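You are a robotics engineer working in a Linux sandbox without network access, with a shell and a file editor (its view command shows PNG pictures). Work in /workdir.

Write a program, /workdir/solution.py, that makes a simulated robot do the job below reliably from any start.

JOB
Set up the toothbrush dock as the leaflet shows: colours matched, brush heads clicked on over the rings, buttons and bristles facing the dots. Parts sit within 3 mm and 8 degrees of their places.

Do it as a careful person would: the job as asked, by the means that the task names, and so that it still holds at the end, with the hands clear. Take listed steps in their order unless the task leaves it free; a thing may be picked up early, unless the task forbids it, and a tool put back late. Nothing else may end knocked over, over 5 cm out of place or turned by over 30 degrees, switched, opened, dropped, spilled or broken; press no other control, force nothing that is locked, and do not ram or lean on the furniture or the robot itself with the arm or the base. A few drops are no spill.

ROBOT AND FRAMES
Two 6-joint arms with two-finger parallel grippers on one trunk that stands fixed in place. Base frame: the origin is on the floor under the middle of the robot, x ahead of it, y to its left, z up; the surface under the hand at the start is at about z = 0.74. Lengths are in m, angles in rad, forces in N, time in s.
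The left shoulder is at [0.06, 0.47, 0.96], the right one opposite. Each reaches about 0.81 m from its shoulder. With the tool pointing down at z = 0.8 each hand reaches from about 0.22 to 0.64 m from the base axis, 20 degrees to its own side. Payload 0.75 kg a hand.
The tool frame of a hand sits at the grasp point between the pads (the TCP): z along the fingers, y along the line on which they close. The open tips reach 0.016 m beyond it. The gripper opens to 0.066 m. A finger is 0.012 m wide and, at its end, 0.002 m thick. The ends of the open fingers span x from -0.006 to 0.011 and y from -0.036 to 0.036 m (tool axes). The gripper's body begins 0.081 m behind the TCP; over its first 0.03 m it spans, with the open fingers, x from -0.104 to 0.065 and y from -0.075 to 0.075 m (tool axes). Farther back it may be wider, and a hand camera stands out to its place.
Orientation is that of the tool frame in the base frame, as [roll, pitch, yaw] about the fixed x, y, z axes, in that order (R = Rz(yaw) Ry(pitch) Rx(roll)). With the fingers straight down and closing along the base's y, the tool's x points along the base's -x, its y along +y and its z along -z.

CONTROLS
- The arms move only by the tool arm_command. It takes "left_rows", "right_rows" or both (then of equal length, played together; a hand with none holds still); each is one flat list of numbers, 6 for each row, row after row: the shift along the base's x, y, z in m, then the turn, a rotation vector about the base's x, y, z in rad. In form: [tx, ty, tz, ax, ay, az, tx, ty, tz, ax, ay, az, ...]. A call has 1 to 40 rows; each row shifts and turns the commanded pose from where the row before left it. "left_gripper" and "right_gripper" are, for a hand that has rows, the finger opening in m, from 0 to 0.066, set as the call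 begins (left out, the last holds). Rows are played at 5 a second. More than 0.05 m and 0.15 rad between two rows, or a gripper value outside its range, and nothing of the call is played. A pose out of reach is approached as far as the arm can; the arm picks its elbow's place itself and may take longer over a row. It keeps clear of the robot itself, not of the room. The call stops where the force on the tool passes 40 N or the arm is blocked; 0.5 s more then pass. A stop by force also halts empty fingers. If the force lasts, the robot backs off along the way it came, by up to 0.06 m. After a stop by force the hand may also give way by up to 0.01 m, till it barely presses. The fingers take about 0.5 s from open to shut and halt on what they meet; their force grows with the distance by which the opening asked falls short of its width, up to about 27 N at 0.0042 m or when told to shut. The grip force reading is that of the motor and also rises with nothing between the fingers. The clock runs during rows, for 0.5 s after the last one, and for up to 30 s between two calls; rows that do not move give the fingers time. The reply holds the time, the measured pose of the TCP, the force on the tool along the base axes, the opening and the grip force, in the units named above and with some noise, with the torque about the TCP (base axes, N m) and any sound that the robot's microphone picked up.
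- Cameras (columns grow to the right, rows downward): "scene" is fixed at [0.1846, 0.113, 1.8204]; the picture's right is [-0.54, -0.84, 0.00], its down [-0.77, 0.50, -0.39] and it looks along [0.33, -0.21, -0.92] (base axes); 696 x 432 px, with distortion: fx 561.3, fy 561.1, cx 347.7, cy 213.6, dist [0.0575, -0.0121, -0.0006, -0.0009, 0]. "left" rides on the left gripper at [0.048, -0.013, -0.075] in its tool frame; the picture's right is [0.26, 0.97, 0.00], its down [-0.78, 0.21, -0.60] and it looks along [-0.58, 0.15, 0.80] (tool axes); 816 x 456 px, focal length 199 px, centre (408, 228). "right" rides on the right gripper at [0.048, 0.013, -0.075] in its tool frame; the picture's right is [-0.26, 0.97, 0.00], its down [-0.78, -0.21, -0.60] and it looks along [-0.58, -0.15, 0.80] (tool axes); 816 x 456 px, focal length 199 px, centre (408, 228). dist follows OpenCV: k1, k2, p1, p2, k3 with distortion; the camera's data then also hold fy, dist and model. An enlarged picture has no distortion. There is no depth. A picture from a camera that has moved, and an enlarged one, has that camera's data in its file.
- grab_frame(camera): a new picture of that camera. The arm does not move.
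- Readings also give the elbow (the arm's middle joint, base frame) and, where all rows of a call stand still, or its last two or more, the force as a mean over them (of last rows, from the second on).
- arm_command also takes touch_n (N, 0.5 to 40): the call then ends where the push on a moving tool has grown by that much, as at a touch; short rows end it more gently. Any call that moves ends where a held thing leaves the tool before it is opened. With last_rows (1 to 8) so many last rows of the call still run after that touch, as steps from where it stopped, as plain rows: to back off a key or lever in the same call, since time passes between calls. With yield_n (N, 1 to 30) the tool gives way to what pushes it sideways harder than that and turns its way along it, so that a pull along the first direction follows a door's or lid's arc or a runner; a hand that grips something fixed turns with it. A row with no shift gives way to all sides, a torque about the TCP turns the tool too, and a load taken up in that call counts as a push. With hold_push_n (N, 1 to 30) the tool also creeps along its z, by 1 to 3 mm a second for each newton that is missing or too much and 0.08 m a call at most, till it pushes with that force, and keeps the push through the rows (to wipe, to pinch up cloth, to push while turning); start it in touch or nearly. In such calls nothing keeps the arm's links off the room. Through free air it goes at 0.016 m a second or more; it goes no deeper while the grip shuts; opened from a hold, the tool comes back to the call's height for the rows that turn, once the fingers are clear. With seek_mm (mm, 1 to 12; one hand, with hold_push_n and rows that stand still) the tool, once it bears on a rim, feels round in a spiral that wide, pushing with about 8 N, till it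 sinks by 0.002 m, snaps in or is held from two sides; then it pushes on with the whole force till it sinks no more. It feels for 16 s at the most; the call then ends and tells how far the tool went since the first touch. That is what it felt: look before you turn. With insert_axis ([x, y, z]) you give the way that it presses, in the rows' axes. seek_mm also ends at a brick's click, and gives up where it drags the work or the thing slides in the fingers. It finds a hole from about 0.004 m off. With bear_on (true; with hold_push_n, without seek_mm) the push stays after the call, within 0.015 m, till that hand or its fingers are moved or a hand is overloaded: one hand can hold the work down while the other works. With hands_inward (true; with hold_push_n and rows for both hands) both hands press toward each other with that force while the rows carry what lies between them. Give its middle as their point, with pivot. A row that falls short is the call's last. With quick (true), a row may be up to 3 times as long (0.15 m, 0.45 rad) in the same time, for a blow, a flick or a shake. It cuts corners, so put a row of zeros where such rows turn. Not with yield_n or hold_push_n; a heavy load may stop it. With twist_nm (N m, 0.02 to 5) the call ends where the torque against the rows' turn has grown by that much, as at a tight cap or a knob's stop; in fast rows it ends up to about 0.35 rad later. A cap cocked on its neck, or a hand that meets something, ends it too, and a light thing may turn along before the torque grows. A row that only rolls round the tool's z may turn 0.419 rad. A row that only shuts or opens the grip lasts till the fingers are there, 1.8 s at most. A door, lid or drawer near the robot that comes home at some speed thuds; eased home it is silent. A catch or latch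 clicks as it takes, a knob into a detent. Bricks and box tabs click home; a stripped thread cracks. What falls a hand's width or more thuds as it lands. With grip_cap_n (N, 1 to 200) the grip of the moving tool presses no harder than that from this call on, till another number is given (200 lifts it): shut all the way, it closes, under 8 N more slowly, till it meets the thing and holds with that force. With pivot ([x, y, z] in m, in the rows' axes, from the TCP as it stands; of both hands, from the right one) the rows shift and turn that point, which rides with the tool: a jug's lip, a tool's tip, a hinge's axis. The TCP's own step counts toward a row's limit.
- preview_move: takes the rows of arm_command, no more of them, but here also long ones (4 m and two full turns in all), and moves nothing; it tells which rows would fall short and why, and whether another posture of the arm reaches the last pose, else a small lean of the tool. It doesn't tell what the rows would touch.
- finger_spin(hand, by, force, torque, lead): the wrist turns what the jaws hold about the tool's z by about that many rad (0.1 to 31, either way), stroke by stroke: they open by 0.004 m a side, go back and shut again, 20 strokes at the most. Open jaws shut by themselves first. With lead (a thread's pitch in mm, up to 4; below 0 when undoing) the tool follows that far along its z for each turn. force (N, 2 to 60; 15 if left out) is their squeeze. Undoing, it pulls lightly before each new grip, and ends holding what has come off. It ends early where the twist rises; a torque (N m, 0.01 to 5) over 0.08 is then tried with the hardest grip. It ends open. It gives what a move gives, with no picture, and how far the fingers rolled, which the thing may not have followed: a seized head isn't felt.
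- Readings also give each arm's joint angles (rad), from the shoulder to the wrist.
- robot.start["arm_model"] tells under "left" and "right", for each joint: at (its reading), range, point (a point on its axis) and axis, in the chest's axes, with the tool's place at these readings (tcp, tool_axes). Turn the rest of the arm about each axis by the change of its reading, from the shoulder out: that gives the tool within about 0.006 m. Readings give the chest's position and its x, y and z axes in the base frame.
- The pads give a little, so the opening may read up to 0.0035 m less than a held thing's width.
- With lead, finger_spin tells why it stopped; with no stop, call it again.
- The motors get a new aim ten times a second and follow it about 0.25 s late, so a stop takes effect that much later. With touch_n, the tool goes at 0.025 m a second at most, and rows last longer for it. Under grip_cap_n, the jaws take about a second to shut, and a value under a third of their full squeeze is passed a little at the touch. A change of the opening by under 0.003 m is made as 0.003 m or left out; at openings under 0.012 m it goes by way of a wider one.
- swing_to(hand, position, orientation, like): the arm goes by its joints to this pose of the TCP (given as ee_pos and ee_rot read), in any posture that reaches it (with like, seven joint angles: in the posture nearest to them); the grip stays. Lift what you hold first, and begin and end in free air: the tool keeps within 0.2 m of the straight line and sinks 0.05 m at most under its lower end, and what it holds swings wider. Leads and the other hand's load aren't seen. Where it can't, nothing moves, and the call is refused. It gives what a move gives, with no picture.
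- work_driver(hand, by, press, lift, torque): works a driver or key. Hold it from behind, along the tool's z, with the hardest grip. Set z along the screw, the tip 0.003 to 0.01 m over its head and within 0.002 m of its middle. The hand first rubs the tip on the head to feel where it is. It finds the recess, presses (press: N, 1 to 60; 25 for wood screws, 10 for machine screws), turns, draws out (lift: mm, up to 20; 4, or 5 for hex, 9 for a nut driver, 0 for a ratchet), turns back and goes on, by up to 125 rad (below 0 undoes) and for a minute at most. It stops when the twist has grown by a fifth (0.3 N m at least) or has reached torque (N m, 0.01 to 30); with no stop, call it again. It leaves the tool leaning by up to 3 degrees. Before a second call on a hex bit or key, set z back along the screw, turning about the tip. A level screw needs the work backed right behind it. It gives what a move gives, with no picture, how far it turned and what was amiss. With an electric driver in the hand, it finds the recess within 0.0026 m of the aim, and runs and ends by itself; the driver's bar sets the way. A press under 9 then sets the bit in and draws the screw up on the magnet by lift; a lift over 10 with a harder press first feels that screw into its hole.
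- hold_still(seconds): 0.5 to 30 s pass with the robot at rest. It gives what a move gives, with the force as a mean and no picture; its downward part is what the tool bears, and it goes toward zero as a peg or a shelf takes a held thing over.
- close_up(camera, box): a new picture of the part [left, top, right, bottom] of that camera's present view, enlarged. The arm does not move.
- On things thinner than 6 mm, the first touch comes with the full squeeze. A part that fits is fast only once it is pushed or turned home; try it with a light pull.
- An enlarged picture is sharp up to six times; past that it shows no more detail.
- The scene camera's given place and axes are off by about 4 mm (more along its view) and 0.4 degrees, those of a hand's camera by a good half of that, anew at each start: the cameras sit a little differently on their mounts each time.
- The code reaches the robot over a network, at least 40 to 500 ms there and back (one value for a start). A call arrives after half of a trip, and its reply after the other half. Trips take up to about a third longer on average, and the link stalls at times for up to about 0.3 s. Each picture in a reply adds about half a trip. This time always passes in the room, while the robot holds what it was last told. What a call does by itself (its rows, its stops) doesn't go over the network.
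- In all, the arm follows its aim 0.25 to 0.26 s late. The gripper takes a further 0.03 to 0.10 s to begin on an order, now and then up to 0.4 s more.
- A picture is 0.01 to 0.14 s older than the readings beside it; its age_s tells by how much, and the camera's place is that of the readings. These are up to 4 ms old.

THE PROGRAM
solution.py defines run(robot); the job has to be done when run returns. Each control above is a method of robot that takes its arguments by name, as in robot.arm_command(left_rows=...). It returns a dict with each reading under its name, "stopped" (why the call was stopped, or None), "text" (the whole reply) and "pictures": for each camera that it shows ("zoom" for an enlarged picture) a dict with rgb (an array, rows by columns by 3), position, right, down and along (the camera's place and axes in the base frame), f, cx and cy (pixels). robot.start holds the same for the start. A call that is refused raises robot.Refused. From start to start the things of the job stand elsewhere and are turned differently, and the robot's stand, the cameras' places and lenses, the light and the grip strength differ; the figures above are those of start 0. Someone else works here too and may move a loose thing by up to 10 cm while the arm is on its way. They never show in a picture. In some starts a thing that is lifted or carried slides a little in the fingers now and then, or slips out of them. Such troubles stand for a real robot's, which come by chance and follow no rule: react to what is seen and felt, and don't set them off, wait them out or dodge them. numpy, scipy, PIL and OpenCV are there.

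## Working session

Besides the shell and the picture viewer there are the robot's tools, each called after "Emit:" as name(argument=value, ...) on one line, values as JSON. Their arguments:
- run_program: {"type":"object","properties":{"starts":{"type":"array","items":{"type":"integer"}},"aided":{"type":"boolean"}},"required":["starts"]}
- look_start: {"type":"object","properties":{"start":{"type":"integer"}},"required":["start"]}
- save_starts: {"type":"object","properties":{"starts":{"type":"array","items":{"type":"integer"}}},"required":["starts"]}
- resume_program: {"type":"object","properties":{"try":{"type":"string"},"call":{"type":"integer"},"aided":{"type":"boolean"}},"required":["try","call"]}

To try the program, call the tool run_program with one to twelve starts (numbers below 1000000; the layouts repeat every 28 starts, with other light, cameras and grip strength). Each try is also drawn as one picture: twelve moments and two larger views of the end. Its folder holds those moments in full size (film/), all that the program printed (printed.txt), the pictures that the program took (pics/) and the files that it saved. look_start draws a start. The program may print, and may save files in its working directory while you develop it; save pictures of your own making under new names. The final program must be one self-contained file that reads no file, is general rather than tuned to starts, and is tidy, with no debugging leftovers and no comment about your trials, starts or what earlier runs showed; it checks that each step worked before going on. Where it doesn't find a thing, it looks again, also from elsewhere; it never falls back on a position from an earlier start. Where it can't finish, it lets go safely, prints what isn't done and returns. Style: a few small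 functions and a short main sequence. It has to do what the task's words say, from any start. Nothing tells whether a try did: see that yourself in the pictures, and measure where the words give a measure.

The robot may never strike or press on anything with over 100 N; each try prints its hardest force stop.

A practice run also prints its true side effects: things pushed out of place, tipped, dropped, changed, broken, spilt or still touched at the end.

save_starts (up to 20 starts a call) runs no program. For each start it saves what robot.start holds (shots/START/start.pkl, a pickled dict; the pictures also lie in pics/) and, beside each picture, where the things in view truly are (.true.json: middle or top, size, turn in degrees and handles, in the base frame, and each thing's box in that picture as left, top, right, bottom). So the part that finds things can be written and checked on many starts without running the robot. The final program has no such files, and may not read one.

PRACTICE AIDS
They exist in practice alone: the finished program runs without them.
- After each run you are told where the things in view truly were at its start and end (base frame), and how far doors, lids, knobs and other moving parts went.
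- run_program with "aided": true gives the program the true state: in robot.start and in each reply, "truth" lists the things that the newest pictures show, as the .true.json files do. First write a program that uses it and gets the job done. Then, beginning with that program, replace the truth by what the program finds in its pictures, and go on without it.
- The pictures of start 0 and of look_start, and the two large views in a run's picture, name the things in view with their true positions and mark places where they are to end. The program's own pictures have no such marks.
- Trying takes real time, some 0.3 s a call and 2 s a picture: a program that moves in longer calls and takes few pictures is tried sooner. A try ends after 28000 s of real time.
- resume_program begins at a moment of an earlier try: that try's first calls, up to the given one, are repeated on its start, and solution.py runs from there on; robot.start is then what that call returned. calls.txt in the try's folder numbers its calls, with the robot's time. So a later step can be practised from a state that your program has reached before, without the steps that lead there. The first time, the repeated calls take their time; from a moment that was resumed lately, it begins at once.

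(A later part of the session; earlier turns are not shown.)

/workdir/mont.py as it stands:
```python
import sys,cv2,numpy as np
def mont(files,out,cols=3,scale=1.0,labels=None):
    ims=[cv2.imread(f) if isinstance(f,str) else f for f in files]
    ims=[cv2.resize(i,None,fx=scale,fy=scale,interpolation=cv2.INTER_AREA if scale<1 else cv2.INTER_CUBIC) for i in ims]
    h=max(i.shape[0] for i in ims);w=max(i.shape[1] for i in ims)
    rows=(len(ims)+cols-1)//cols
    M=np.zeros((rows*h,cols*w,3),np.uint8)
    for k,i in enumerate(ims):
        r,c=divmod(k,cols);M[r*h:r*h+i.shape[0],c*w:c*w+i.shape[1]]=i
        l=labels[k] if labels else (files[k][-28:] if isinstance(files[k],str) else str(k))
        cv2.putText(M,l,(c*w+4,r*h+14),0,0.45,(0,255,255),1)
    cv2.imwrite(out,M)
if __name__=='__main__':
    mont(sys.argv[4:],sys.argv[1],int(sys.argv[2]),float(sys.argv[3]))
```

View /workdir/v/b.png

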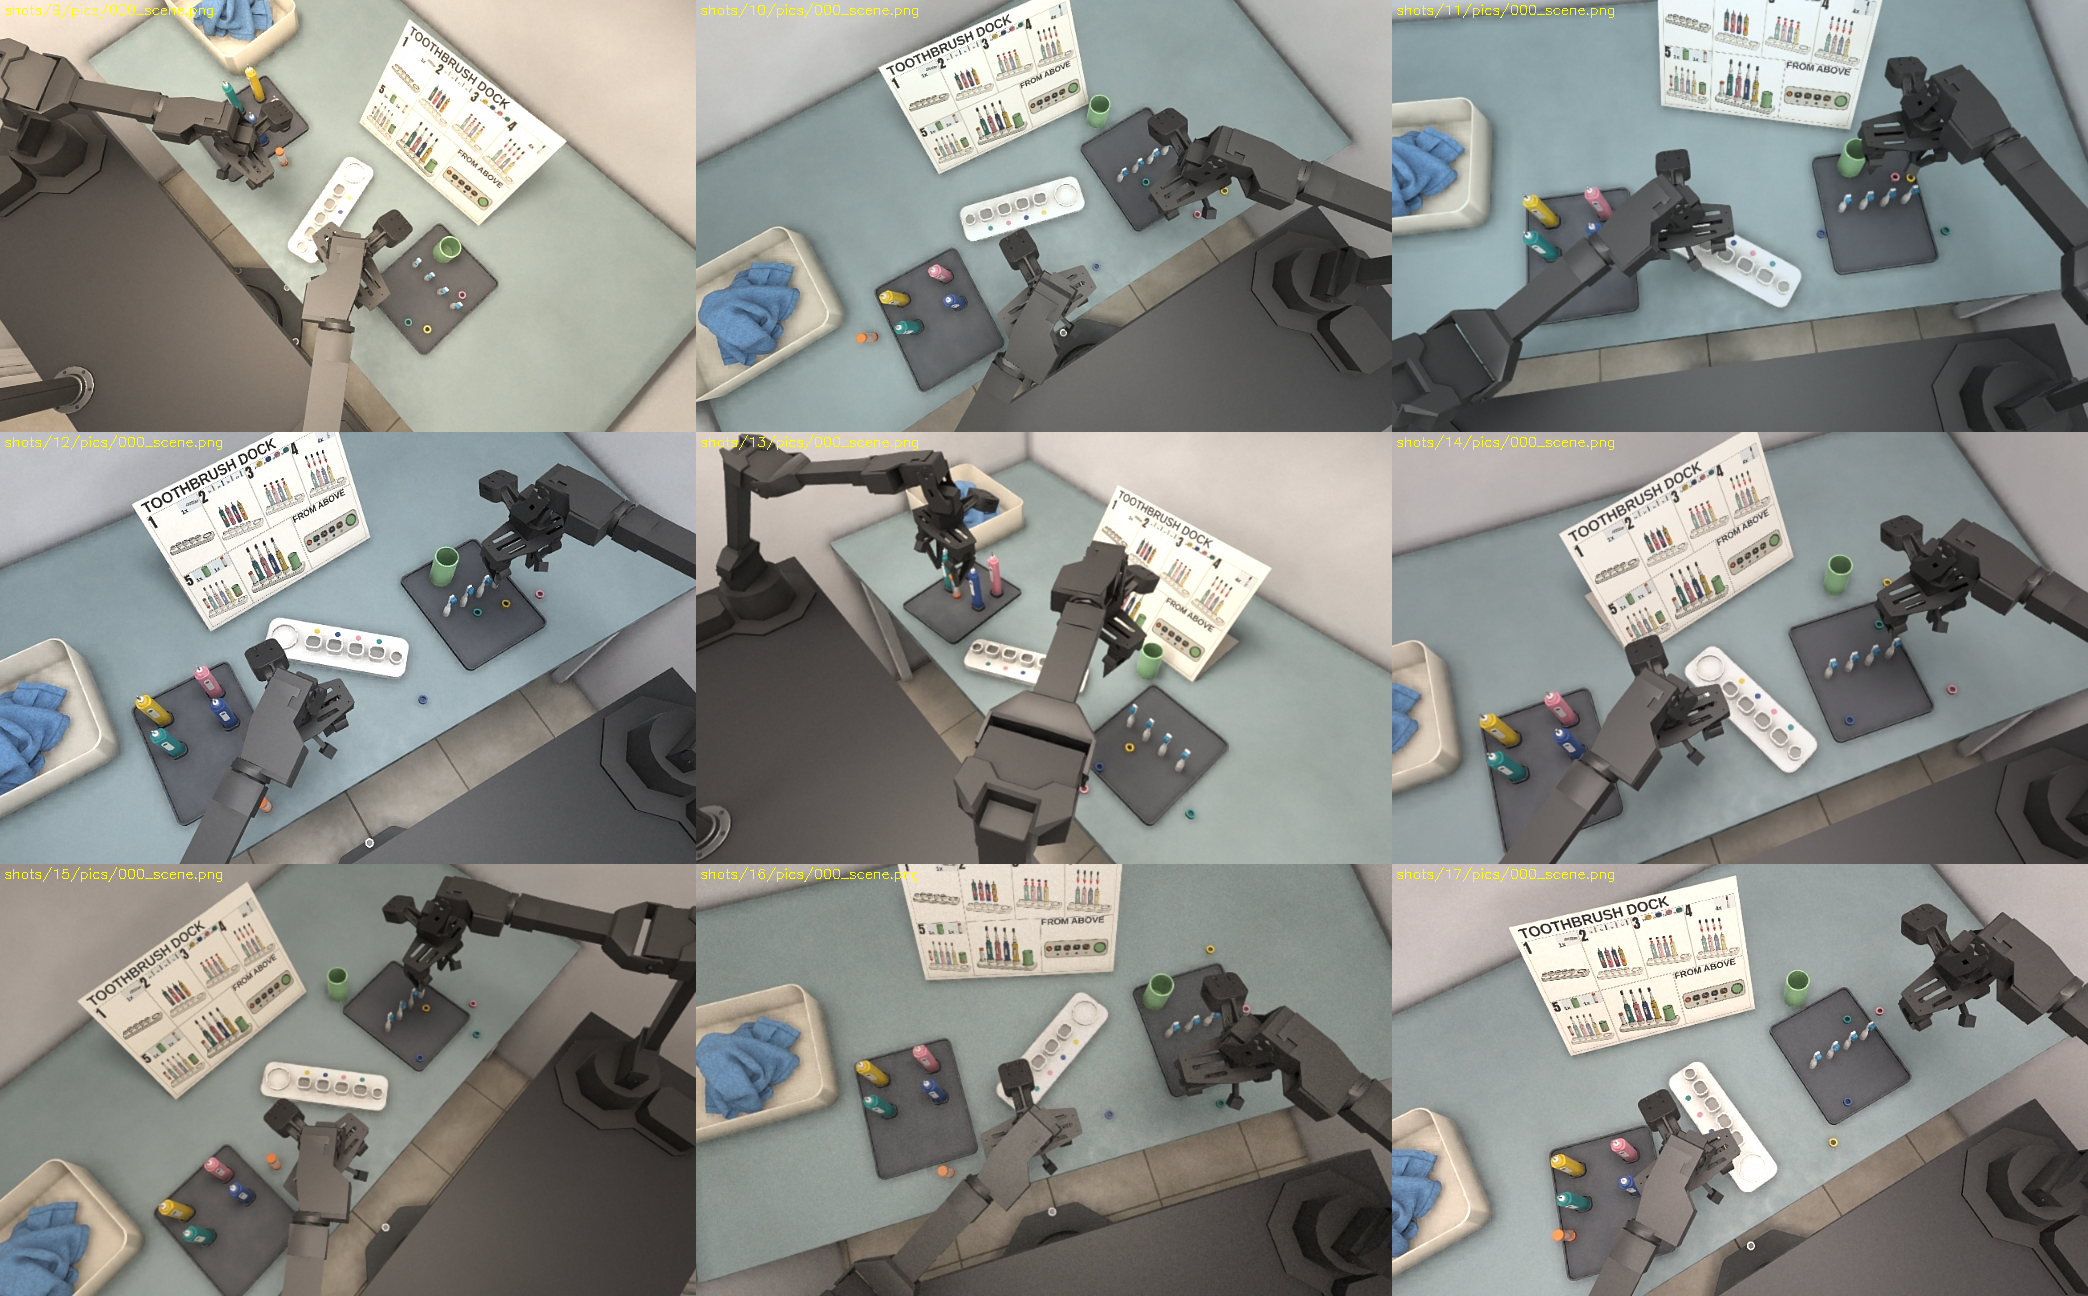

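View /workdir/v/c.png

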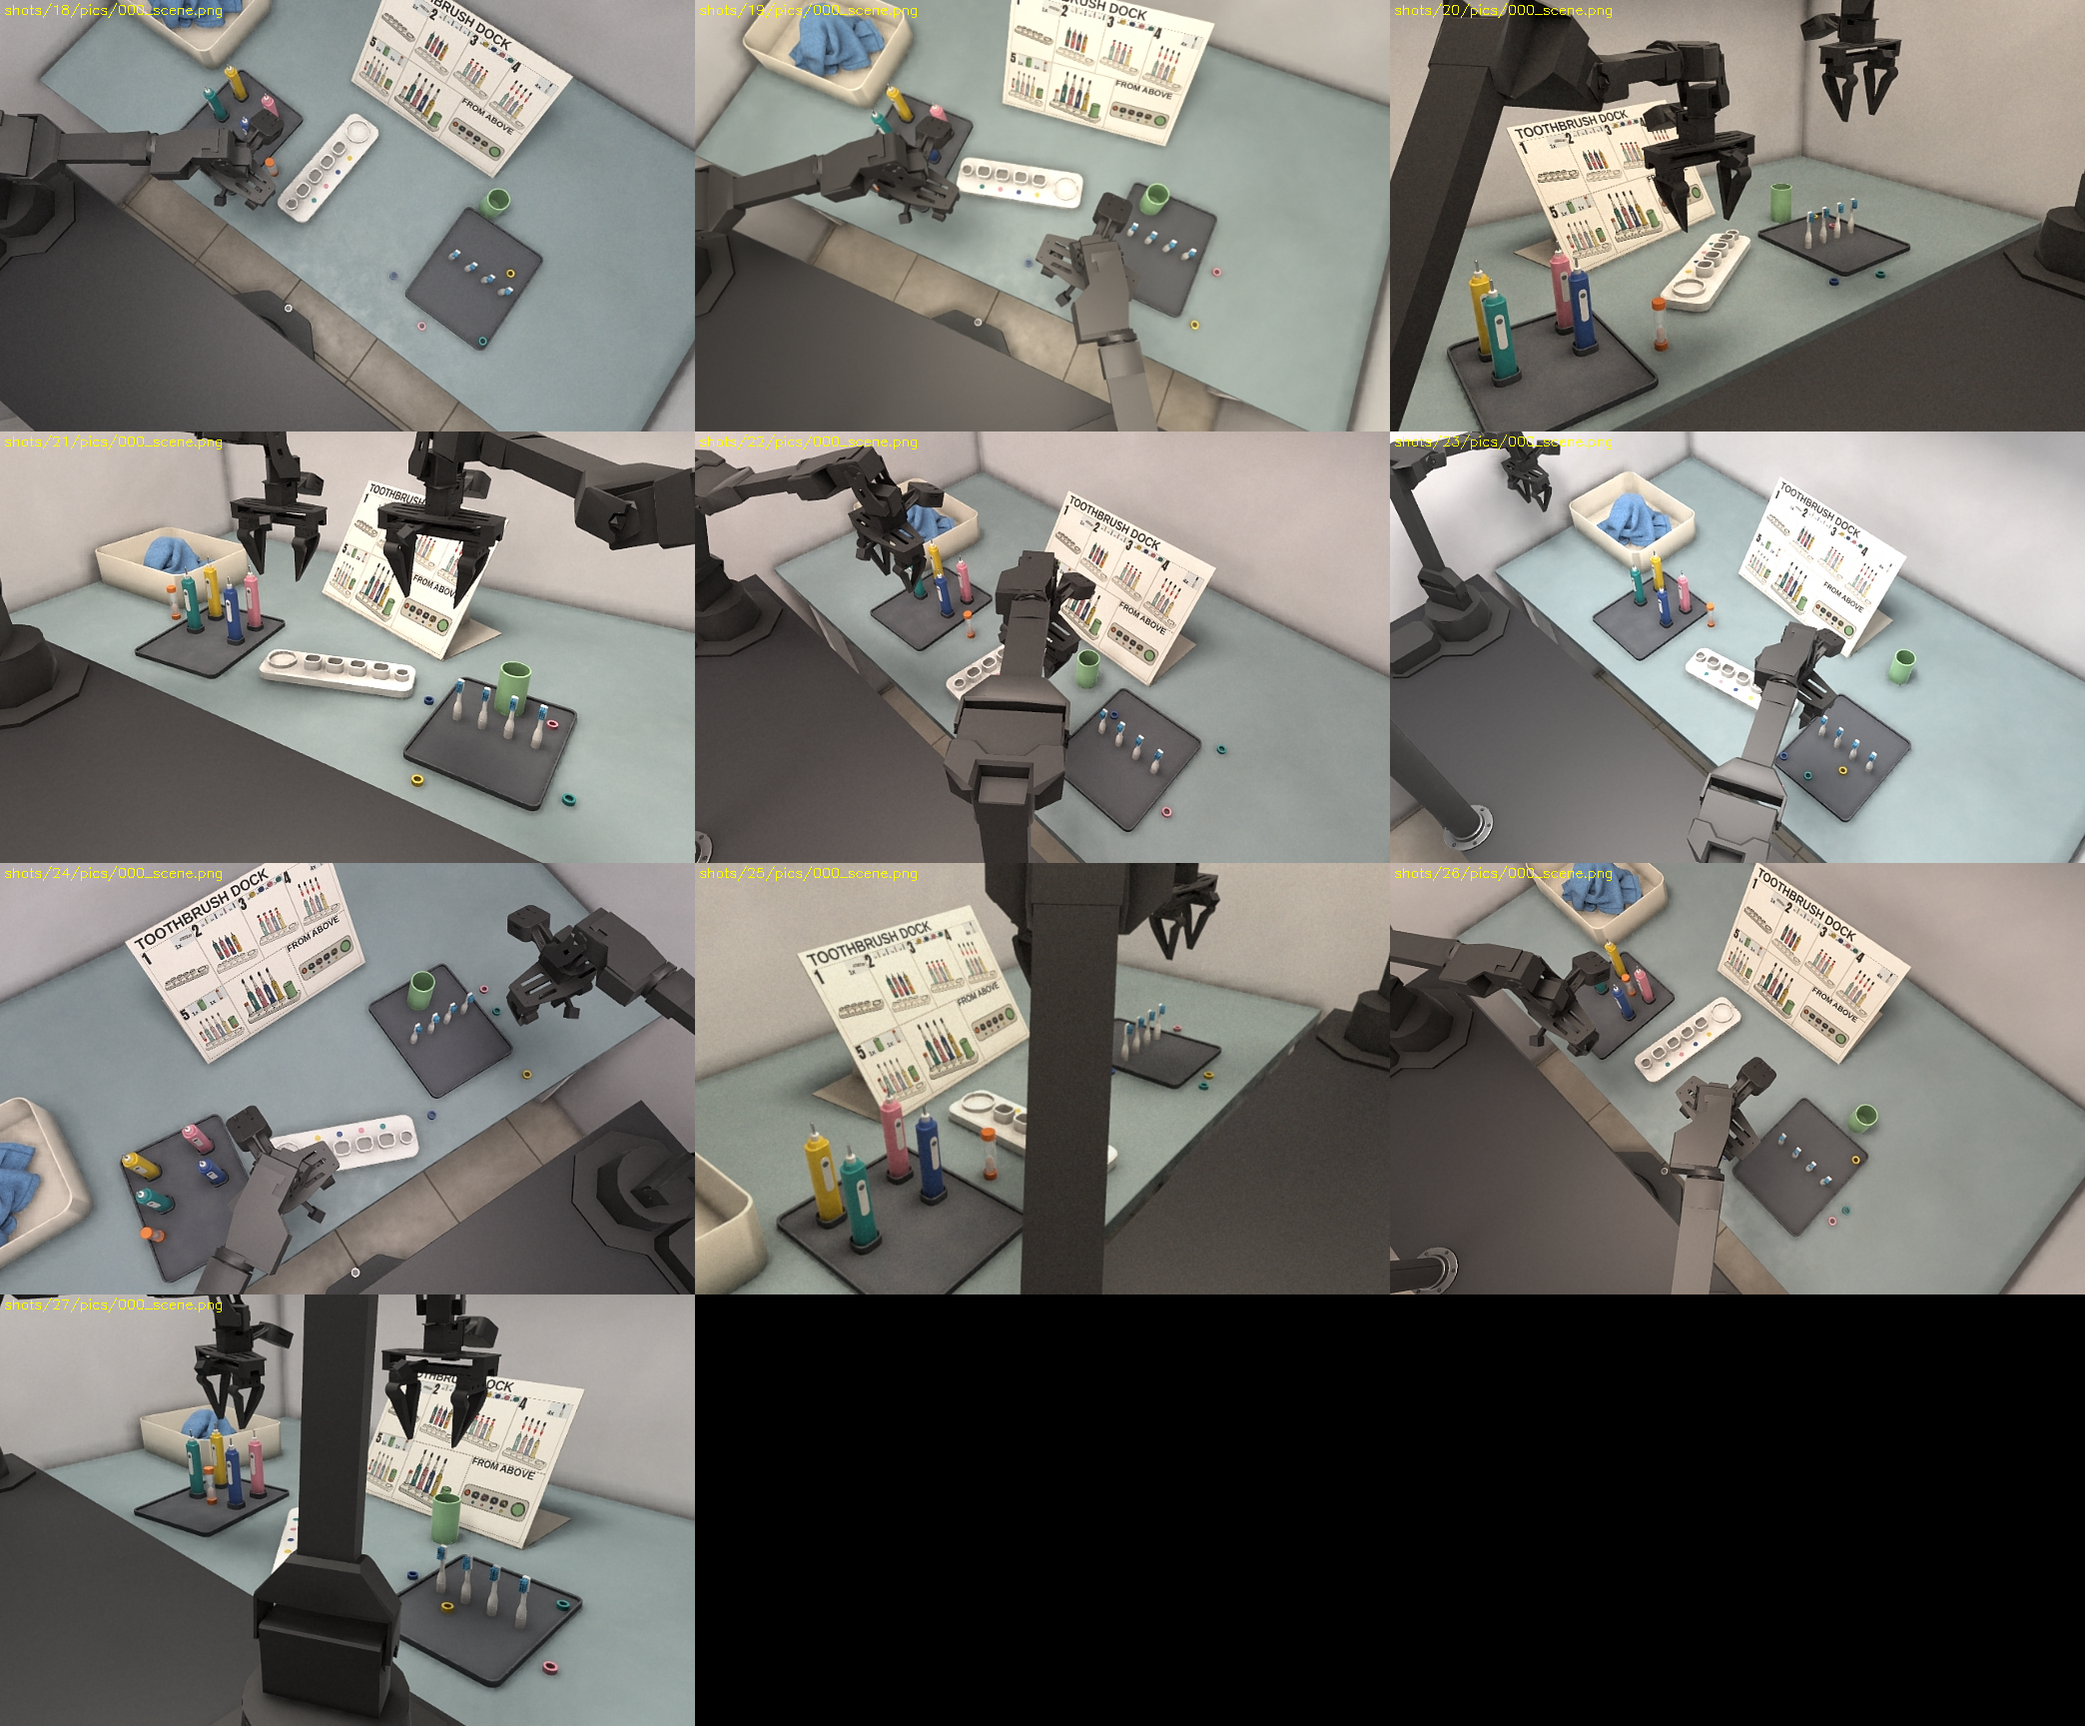

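```bash
cd /workdir; cat > truth.py <<'E'
import json,pickle
def truth(s):
    out={}
    for c in ('scene','left','right'):
        for x in json.load(open(f'/workdir/shots/{s}/pics/000_{c}.true.json'))['things']:
            out[(x['name'],tuple(x['centre']))]=x
    return list(out.values())
E
python3 - <<'E'
from truth import *
for s in range(28):
    t=truth(s)
    def g(n): return [x for x in t if n in x['name']]
    def f(x): return f"({x['centre'][0]:.3f},{x['centre'][1]:.3f},{x['centre'][2]:.3f} y{x['yaw']:.0f} t{x['tilt']})"
    print(s,'dock',*map(f,g('dock')),'timer',*map(f,g('timer')),'beaker',*map(f,g('beaker')),'htray',*map(f,g('handle tray')),'btray',*map(f,g('head tray')))
    print('     rings',*map(f,g('ring')), len([x for x in t if x['name']=='brush head']),len(g('toothbrush handle')), set(x['name'] for x in t if not any(k in x['name'] for k in ('dock','timer','beaker','tray','ring','head','handle'))))
E
```

```text
0 dock (0.525,-0.069,0.761 y63 t0) timer (0.687,0.368,0.780 y67 t0) beaker (0.604,-0.337,0.786 y3 t0) htray (0.509,0.232,0.748 y-87 t0) btray
     rings (0.523,-0.503,0.744 y-129 t0) (0.394,-0.352,0.749 y96 t0) (0.421,-0.321,0.749 y-9 t0) (0.353,-0.233,0.744 y-122 t0) 4 4 set()
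1 dock (0.475,-0.089,0.761 y-1 t0) timer (0.430,0.295,0.785 y29 t0) beaker (0.638,-0.224,0.781 y120 t0) htray btray (0.515,-0.365,0.749 y-90 t0)
     rings (0.353,-0.318,0.744 y-164 t0) (0.561,-0.358,0.749 y-68 t0) (0.525,-0.227,0.744 y-141 t0) (0.349,-0.425,0.744 y-149 t0) 4 4 set()
2 dock (0.492,-0.039,0.761 y-26 t0) timer (0.364,0.204,0.785 y-96 t0) beaker (0.698,-0.272,0.781 y-99 t0) htray (0.477,0.232,0.748 y-81 t0) btray
     rings (0.341,-0.500,0.744 y22 t0) (0.473,-0.452,0.749 y-179 t0) (0.414,-0.222,0.744 y24 t0) (0.431,-0.507,0.744 y56 t0) 4 4 set()
3 dock (0.447,-0.095,0.761 y-7 t0) timer (0.318,0.121,0.780 y-66 t0) beaker (0.549,-0.305,0.786 y98 t0) htray btray (0.465,-0.365,0.749 y-90 t0)
     rings (0.639,-0.491,0.744 y-81 t0) (0.295,-0.422,0.744 y-124 t0) (0.327,-0.266,0.744 y-148 t0) (0.430,-0.451,0.749 y12 t0) 4 4 set()
4 dock (0.448,-0.036,0.761 y-157 t0) timer (0.333,0.168,0.785 y36 t0) beaker (0.632,-0.319,0.781 y64 t0) htray btray (0.465,-0.415,0.749 y-90 t0)
     rings (0.517,-0.412,0.749 y159 t0) (0.292,-0.530,0.744 y-61 t0) (0.401,-0.267,0.744 y20 t0) (0.309,-0.275,0.744 y-45 t0) 4 4 set()
5 dock (0.424,-0.039,0.761 y177 t0) timer (0.345,0.152,0.785 y172 t0) beaker (0.636,-0.402,0.781 y-2 t0) htray btray (0.446,-0.359,0.749 y-91 t0)
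     rings (0.449,-0.501,0.744 y-87 t0) (0.395,-0.499,0.744 y50 t0) (0.322,-0.159,0.744 y1 t0) (0.614,-0.478,0.744 y14 t0) 4 4 set()
6 dock (0.504,-0.084,0.761 y-115 t0) timer (0.356,0.197,0.780 y31 t0) beaker (0.678,-0.260,0.781 y-168 t0) htray (0.515,0.215,0.748 y-90 t0) btray
     rings (0.367,-0.307,0.744 y-11 t0) (0.345,-0.411,0.744 y-48 t0) (0.418,-0.273,0.744 y-67 t0) (0.519,-0.543,0.744 y74 t0) 4 4 set()
7 dock (0.472,-0.016,0.761 y36 t0) timer (0.356,0.098,0.750 y157 t90) beaker (0.636,-0.342,0.781 y-91 t0) htray (0.452,0.264,0.748 y-91 t0) btray
     rings (0.504,-0.403,0.749 y-100 t0) (0.547,-0.432,0.749 y-14 t0) (0.513,-0.231,0.744 y124 t0) (0.433,-0.398,0.749 y-35 t0) 4 4 set()
8 dock (0.495,0.061,0.761 y3 t0) timer (0.429,0.258,0.785 y30 t0) beaker (0.569,-0.407,0.786 y-47 t0) htray btray (0.468,-0.371,0.749 y-91 t0)
     rings (0.384,-0.390,0.749 y-178 t0) (0.312,-0.385,0.744 y7 t0) (0.529,-0.236,0.744 y110 t0) (0.428,-0.431,0.749 y37 t0) 4 4 set()
9 dock (0.458,-0.053,0.761 y15 t0) timer (0.451,0.130,0.780 y12 t0) beaker (0.585,-0.327,0.786 y163 t0) htray (0.450,0.273,0.748 y-94 t0) btray
     rings (0.403,-0.386,0.749 y92 t0) (0.544,-0.428,0.749 y-47 t0) (0.404,-0.271,0.749 y148 t0) (0.425,-0.427,0.749 y80 t0) 4 4 set()
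10 dock (0.530,-0.058,0.761 y-105 t0) timer (0.454,0.383,0.780 y-9 t0) beaker (0.636,-0.341,0.781 y12 t0) htray btray (0.465,-0.365,0.749 y-90 t0)
     rings (0.429,-0.348,0.749 y-172 t0) (0.297,-0.408,0.744 y-36 t0) (0.320,-0.133,0.744 y-157 t0) (0.311,-0.498,0.744 y-31 t0) 4 4 set()
11 dock (0.389,-0.060,0.761 y53 t0) timer (0.395,0.239,0.785 y-33 t0) beaker (0.553,-0.339,0.786 y-163 t0) htray btray (0.455,-0.370,0.749 y-89 t0)
     rings (0.388,-0.505,0.744 y6 t0) (0.515,-0.428,0.749 y-159 t0) (0.413,-0.254,0.744 y-109 t0) (0.509,-0.460,0.749 y108 t0) 4 4 set()
12 dock (0.554,-0.098,0.761 y49 t0) timer (0.341,0.169,0.780 y-155 t0) beaker (0.590,-0.385,0.786 y-67 t0) htray btray (0.505,-0.409,0.749 y-88 t0)
     rings (0.475,-0.401,0.749 y49 t0) (0.445,-0.547,0.744 y-158 t0) (0.370,-0.195,0.744 y-178 t0) (0.462,-0.467,0.749 y146 t0) 4 4 set()
13 dock (0.446,-0.031,0.761 y-58 t0) timer (0.458,0.283,0.785 y-162 t0) beaker (0.663,-0.225,0.781 y-168 t0) htray btray (0.515,-0.365,0.749 y-90 t0)
     rings (0.465,-0.502,0.744 y113 t0) (0.344,-0.337,0.744 y-176 t0) (0.398,-0.326,0.749 y81 t0) (0.477,-0.337,0.749 y6 t0) 4 4 set()
14 dock (0.439,-0.070,0.761 y24 t0) timer (0.461,0.172,0.780 y-179 t0) beaker (0.636,-0.346,0.781 y130 t0) htray btray (0.440,-0.308,0.749 y-92 t0)
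     rings (0.512,-0.388,0.749 y88 t0) (0.333,-0.458,0.744 y-108 t0) (0.346,-0.241,0.749 y-115 t0) (0.599,-0.453,0.744 y-75 t0) 4 4 set()
15 dock (0.530,-0.080,0.761 y34 t0) timer (0.484,0.128,0.780 y-81 t0) beaker (0.685,-0.296,0.781 y73 t0) htray btray (0.515,-0.365,0.749 y-90 t0)
     rings (0.347,-0.437,0.744 y124 t0) (0.405,-0.500,0.744 y166 t0) (0.409,-0.289,0.749 y59 t0) (0.485,-0.408,0.749 y115 t0) 4 4 set()
16 dock (0.547,-0.097,0.761 y-56 t0) timer (0.361,0.179,0.780 y-28 t0) beaker (0.602,-0.346,0.786 y9 t0) htray (0.515,0.215,0.748 y-90 t0) btray
     rings (0.341,-0.404,0.744 y-37 t0) (0.523,-0.530,0.744 y107 t0) (0.384,-0.173,0.744 y16 t0) (0.679,-0.506,0.744 y-123 t0) 4 4 set()
17 dock (0.454,-0.063,0.761 y-175 t0) timer (0.412,0.298,0.785 y10 t0) beaker (0.631,-0.355,0.781 y-100 t0) htray (0.436,0.202,0.748 y-105 t0) btray
     rings (0.522,-0.424,0.749 y-84 t0) (0.503,-0.500,0.744 y128 t0) (0.363,-0.318,0.749 y158 t0) (0.306,-0.244,0.744 y-90 t0) 4 4 set()
18 dock (0.542,0.032,0.761 y-2 t0) timer (0.456,0.131,0.780 y-179 t0) beaker (0.691,-0.326,0.781 y27 t0) htray (0.484,0.268,0.748 y-93 t0) btray
     rings (0.428,-0.478,0.749 y37 t0) (0.374,-0.355,0.744 y-109 t0) (0.428,-0.241,0.744 y43 t0) (0.589,-0.446,0.749 y-18 t0) 4 4 set()
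19 dock (0.542,-0.062,0.761 y-75 t0) timer (0.400,0.240,0.785 y25 t0) beaker (0.618,-0.364,0.786 y1 t0) htray (0.515,0.215,0.748 y-90 t0) btray
     rings (0.340,-0.402,0.744 y170 t0) (0.529,-0.555,0.744 y-53 t0) (0.376,-0.159,0.744 y-156 t0) (0.399,-0.547,0.744 y-41 t0) 4 4 set()
20 dock (0.559,-0.125,0.761 y125 t0) timer (0.404,0.076,0.780 y-119 t0) beaker (0.687,-0.425,0.781 y8 t0) htray (0.460,0.223,0.748 y-91 t0) btray
     rings (0.349,-0.368,0.744 y143 t0) (0.562,-0.471,0.749 y-104 t0) (0.383,-0.278,0.744 y-135 t0) (0.630,-0.479,0.749 y177 t0) 4 4 set()
21 dock (0.473,0.147,0.761 y109 t0) timer (0.482,0.601,0.780 y-92 t0) beaker (0.545,-0.165,0.786 y-90 t0) htray btray (0.465,-0.165,0.749 y-90 t0)
     rings (0.383,-0.300,0.744 y128 t0) (0.533,-0.241,0.749 y-34 t0) (0.493,-0.037,0.744 y12 t0) (0.301,-0.106,0.744 y-100 t0) 4 4 set()
22 dock (0.456,-0.014,0.761 y-5 t0) timer (0.463,0.121,0.780 y-78 t0) beaker (0.555,-0.185,0.781 y170 t0) htray btray (0.465,-0.365,0.749 y-90 t0)
     rings (0.607,-0.504,0.744 y71 t0) (0.417,-0.496,0.744 y118 t0) (0.518,-0.295,0.749 y54 t0) (0.295,-0.280,0.744 y-135 t0) 4 4 set()
23 dock (0.439,-0.116,0.761 y-80 t0) timer (0.533,0.082,0.780 y16 t0) beaker (0.739,-0.386,0.781 y176 t0) htray btray
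     rings (0.363,-0.393,0.749 y130 t0) (0.301,-0.363,0.744 y38 t0) (0.363,-0.323,0.749 y71 t0) (0.427,-0.442,0.749 y149 t0) 4 4 {'blue pyjama top'}
24 dock (0.416,-0.093,0.761 y68 t0) timer (0.459,0.283,0.785 y76 t0) beaker (0.608,-0.414,0.786 y-90 t0) htray btray (0.528,-0.414,0.749 y-90 t0)
     rings (0.494,-0.544,0.744 y-172 t0) (0.553,-0.554,0.744 y-85 t0) (0.377,-0.284,0.744 y-69 t0) (0.342,-0.504,0.744 y-139 t0) 4 4 set()
25 dock (0.448,0.028,0.761 y-1 t0) timer (0.430,0.137,0.780 y-31 t0) beaker (0.595,-0.202,0.781 y159 t0) htray btray (0.465,-0.365,0.749 y-90 t0)
     rings (0.301,-0.301,0.744 y168 t0) (0.460,-0.509,0.744 y-170 t0) (0.466,-0.242,0.744 y-46 t0) (0.311,-0.345,0.744 y-169 t0) 4 4 set()
26 dock (0.497,0.052,0.761 y-6 t0) timer (0.483,0.261,0.785 y154 t0) beaker (0.636,-0.398,0.781 y-1 t0) htray btray (0.465,-0.365,0.749 y-90 t0)
     rings (0.461,-0.509,0.744 y-25 t0) (0.421,-0.501,0.744 y-126 t0) (0.353,-0.227,0.744 y40 t0) (0.562,-0.451,0.749 y87 t0) 4 4 set()
27 dock (0.424,-0.041,0.761 y-137 t0) timer (0.427,0.254,0.785 y30 t0) beaker (0.634,-0.192,0.781 y41 t0) htray btray (0.465,-0.365,0.749 y-90 t0)
     rings (0.556,-0.453,0.749 y-153 t0) (0.416,-0.500,0.744 y35 t0) (0.480,-0.237,0.744 y98 t0) (0.434,-0.336,0.749 y130 t0) 4 4 set()
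```

```bash
cd /workdir; cat > solution.py <<'E'
import numpy as np, cv2
def run(robot):
    def z(name,cam,box):
        r=robot.close_up(camera=cam,box=box)
        p=r['pictures']['zoom']
        print(name,p['rgb'].shape,{k:v for k,v in p.items() if k!='rgb'})
        cv2.imwrite(name+'.png',p['rgb'][:,:,::-1])
        return r
    r=z('leaf','scene',[130,20,360,220])
    print(r['text'])
    z('leaf1','scene',[130,60,250,140])
    z('leaf2','scene',[230,20,350,110])
    z('leaf3','scene',[150,110,270,210])
    z('leaf4','scene',[250,90,360,170])
    z('dock','scene',[250,170,400,250])
    z('handles','scene',[170,250,290,350])
    z('heads','scene',[400,130,480,190])
E
```

```text
(no output)
```

Emit:
run_program(starts=[10], aided=true)

```text
start 10: the program ran to its end; ended at 2 s after 8 calls; force stops 0; side effects: none; picture: runs/004_start10/film.png
truly, at the start (base frame, m): toothbrush dock middle [0.53, -0.058, 0.761], turned -105.0 degrees; teal toothbrush handle middle [0.422, 0.291, 0.82], turned -93.0 degrees; teal marker ring middle [0.429, -0.348, 0.749], turned -172.0 degrees; pink toothbrush handle middle [0.487, 0.178, 0.82], turned -93.0 degrees; pink marker ring middle [0.297, -0.408, 0.744], turned -36.0 degrees; blue toothbrush handle middle [0.417, 0.181, 0.82], turned -93.0 degrees; blue marker ring middle [0.32, -0.133, 0.744], turned -157.0 degrees; yellow toothbrush handle middle [0.492, 0.288, 0.82], turned -93.0 degrees; yellow marker ring middle [0.311, -0.498, 0.744], turned -31.0 degrees; rinse beaker middle [0.636, -0.341, 0.781], turned 12.0 degrees; sand timer middle [0.454, 0.383, 0.78], turned -9.0 degrees; brush head middle [0.468, -0.299, 0.785], turned -90.0 degrees; brush head middle [0.468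, -0.343, 0.785], turned -90.0 degrees; brush head middle [0.468, -0.387, 0.785], turned -90.0 degrees; brush head middle [0.468, -0.431, 0.785], turned -90.0 degrees; brush head tray middle [0.465, -0.365, 0.749], turned -90.0 degrees
truly, at the end (base frame, m): toothbrush dock middle [0.53, -0.058, 0.761], turned -105.0 degrees; teal toothbrush handle middle [0.422, 0.291, 0.82], turned -93.0 degrees; teal marker ring middle [0.429, -0.348, 0.749], turned -172.0 degrees; pink toothbrush handle middle [0.487, 0.178, 0.82], turned -93.0 degrees; pink marker ring middle [0.297, -0.408, 0.744], turned -36.0 degrees; blue toothbrush handle middle [0.417, 0.181, 0.82], turned -93.0 degrees; blue marker ring middle [0.32, -0.133, 0.744], turned -157.0 degrees; yellow toothbrush handle middle [0.492, 0.288, 0.82], turned -93.0 degrees; yellow marker ring middle [0.311, -0.498, 0.744], turned -31.0 degrees; rinse beaker middle [0.636, -0.341, 0.781], turned 12.0 degrees; sand timer middle [0.454, 0.383, 0.78], turned -9.0 degrees; brush head middle [0.468, -0.299, 0.785], turned -90.0 degrees; brush head middle [0.468, -0.343, 0.785], turned -90.0 degrees; brush head middle [0.468, -0.387, 0.785], turned -90.0 degrees; brush head middle [0.468, -0.431, 0.785], turned -90.0 degrees; brush head tray middle [0.465, -0.365, 0.749], turned -90.0 degrees
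leaf (434, 696, 3) {'position': array([0.2683, 0.044 , 1.8496]), 'right': array([-0.5241, -0.8517,  0.    ]), 'down': array([-0.827 ,  0.5089, -0.239 ]), 'along': array([ 0.2035, -0.1252, -0.971 ]), 'f': 1029.1, 'cx': 570.0, 'cy': 420.1, 'age_s': 0.084}
2.19 times; it has an f, cx and cy of its own
leaf1 (434, 696, 3) {'position': array([0.2683, 0.044 , 1.8496]), 'right': array([-0.5241, -0.8517,  0.    ]), 'down': array([-0.827 ,  0.5089, -0.239 ]), 'along': array([ 0.2035, -0.1252, -0.971 ]), 'f': 2560.4, 'cx': 1196.9, 'cy': 829.9, 'age_s': 0.084}
leaf2 (434, 696, 3) {'position': array([0.2683, 0.044 , 1.8496]), 'right': array([-0.5241, -0.8517,  0.    ]), 'down': array([-0.827 ,  0.5089, -0.239 ]), 'along': array([ 0.2035, -0.1252, -0.971 ]), 'f': 2295.4, 'cx': 627.9, 'cy': 937.1, 'age_s': 0.064}
leaf3 (434, 696, 3) {'position': array([0.2683, 0.044 , 1.8496]), 'right': array([-0.5241, -0.8517,  0.    ]), 'down': array([-0.827 ,  0.5089, -0.239 ]), 'along': array([ 0.2035, -0.1252, -0.971 ]), 'f': 2046.7, 'cx': 942.8, 'cy': 449.4, 'age_s': 0.075}
leaf4 (434, 696, 3) {'position': array([0.2683, 0.044 , 1.8496]), 'right': array([-0.5241, -0.8517,  0.    ]), 'down': array([-0.827 ,  0.5089, -0.239 ]), 'along': array([ 0.2035, -0.1252, -0.971 ]), 'f': 2557.8, 'cx': 579.6, 'cy': 670.6, 'age_s': 0.075}
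dock (434, 696, 3) {'position': array([0.2683, 0.044 , 1.8496]), 'right': array([-0.5241, -0.8517,  0.    ]), 'down': array([-0.827 ,  0.5089, -0.239 ]), 'along': array([ 0.2035, -0.1252, -0.971 ]), 'f': 2183.6, 'cx': 452.8, 'cy': 233.8, 'age_s': 0.075}
handles (434, 696, 3) {'position': array([0.2683, 0.044 , 1.8496]), 'right': array([-0.5241, -0.8517,  0.    ]), 'down': array([-0.827 ,  0.5089, -0.239 ]), 'along': array([ 0.2035, -0.1252, -0.971 ]), 'f': 2046.7, 'cx': 856.6, 'cy': -157.6, 'age_s': 0.076}
heads (434, 696, 3) {'position': array([0.2683, 0.044 , 1.8496]), 'right': array([-0.5241, -0.8517,  0.    ]), 'down': array([-0.827 ,  0.5089, -0.239 ]), 'along': array([ 0.2035, -0.1252, -0.971 ]), 'f': 3404.7, 'cx': -319.4, 'cy': 604.5, 'age_s': 0.076}
```

```bash
cd /workdir; ls -R runs/004_start10; cd runs/004_start10; python3 ../../mont.py ../../v/a.png 3 1 leaf.png leaf1.png leaf2.png leaf3.png leaf4.png dock.png handles.png heads.png
```

```text
runs/004_start10:
calls.txt
dock.png
film
film.png
handles.png
heads.png
leaf.png
leaf1.png
leaf2.png
leaf3.png
leaf4.png
pics
printed.txt
solution.py

runs/004_start10/film:
00_0s.png
01_0s.png
02_0s.png
03_0s.png
04_0s.png
05_0s.png
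06_2s.png
07_2s.png
08_2s.png
09_2s.png
10_2s.png
11_2s.png

runs/004_start10/pics:
000_left.json
000_left.png
000_right.json
000_right.png
000_scene.json
000_scene.png
001_zoom.json
001_zoom.png
002_zoom.json
002_zoom.png
003_zoom.json
003_zoom.png
004_zoom.json
004_zoom.png
005_zoom.json
005_zoom.png
006_zoom.json
006_zoom.png
007_zoom.json
007_zoom.png
008_zoom.json
008_zoom.png
```

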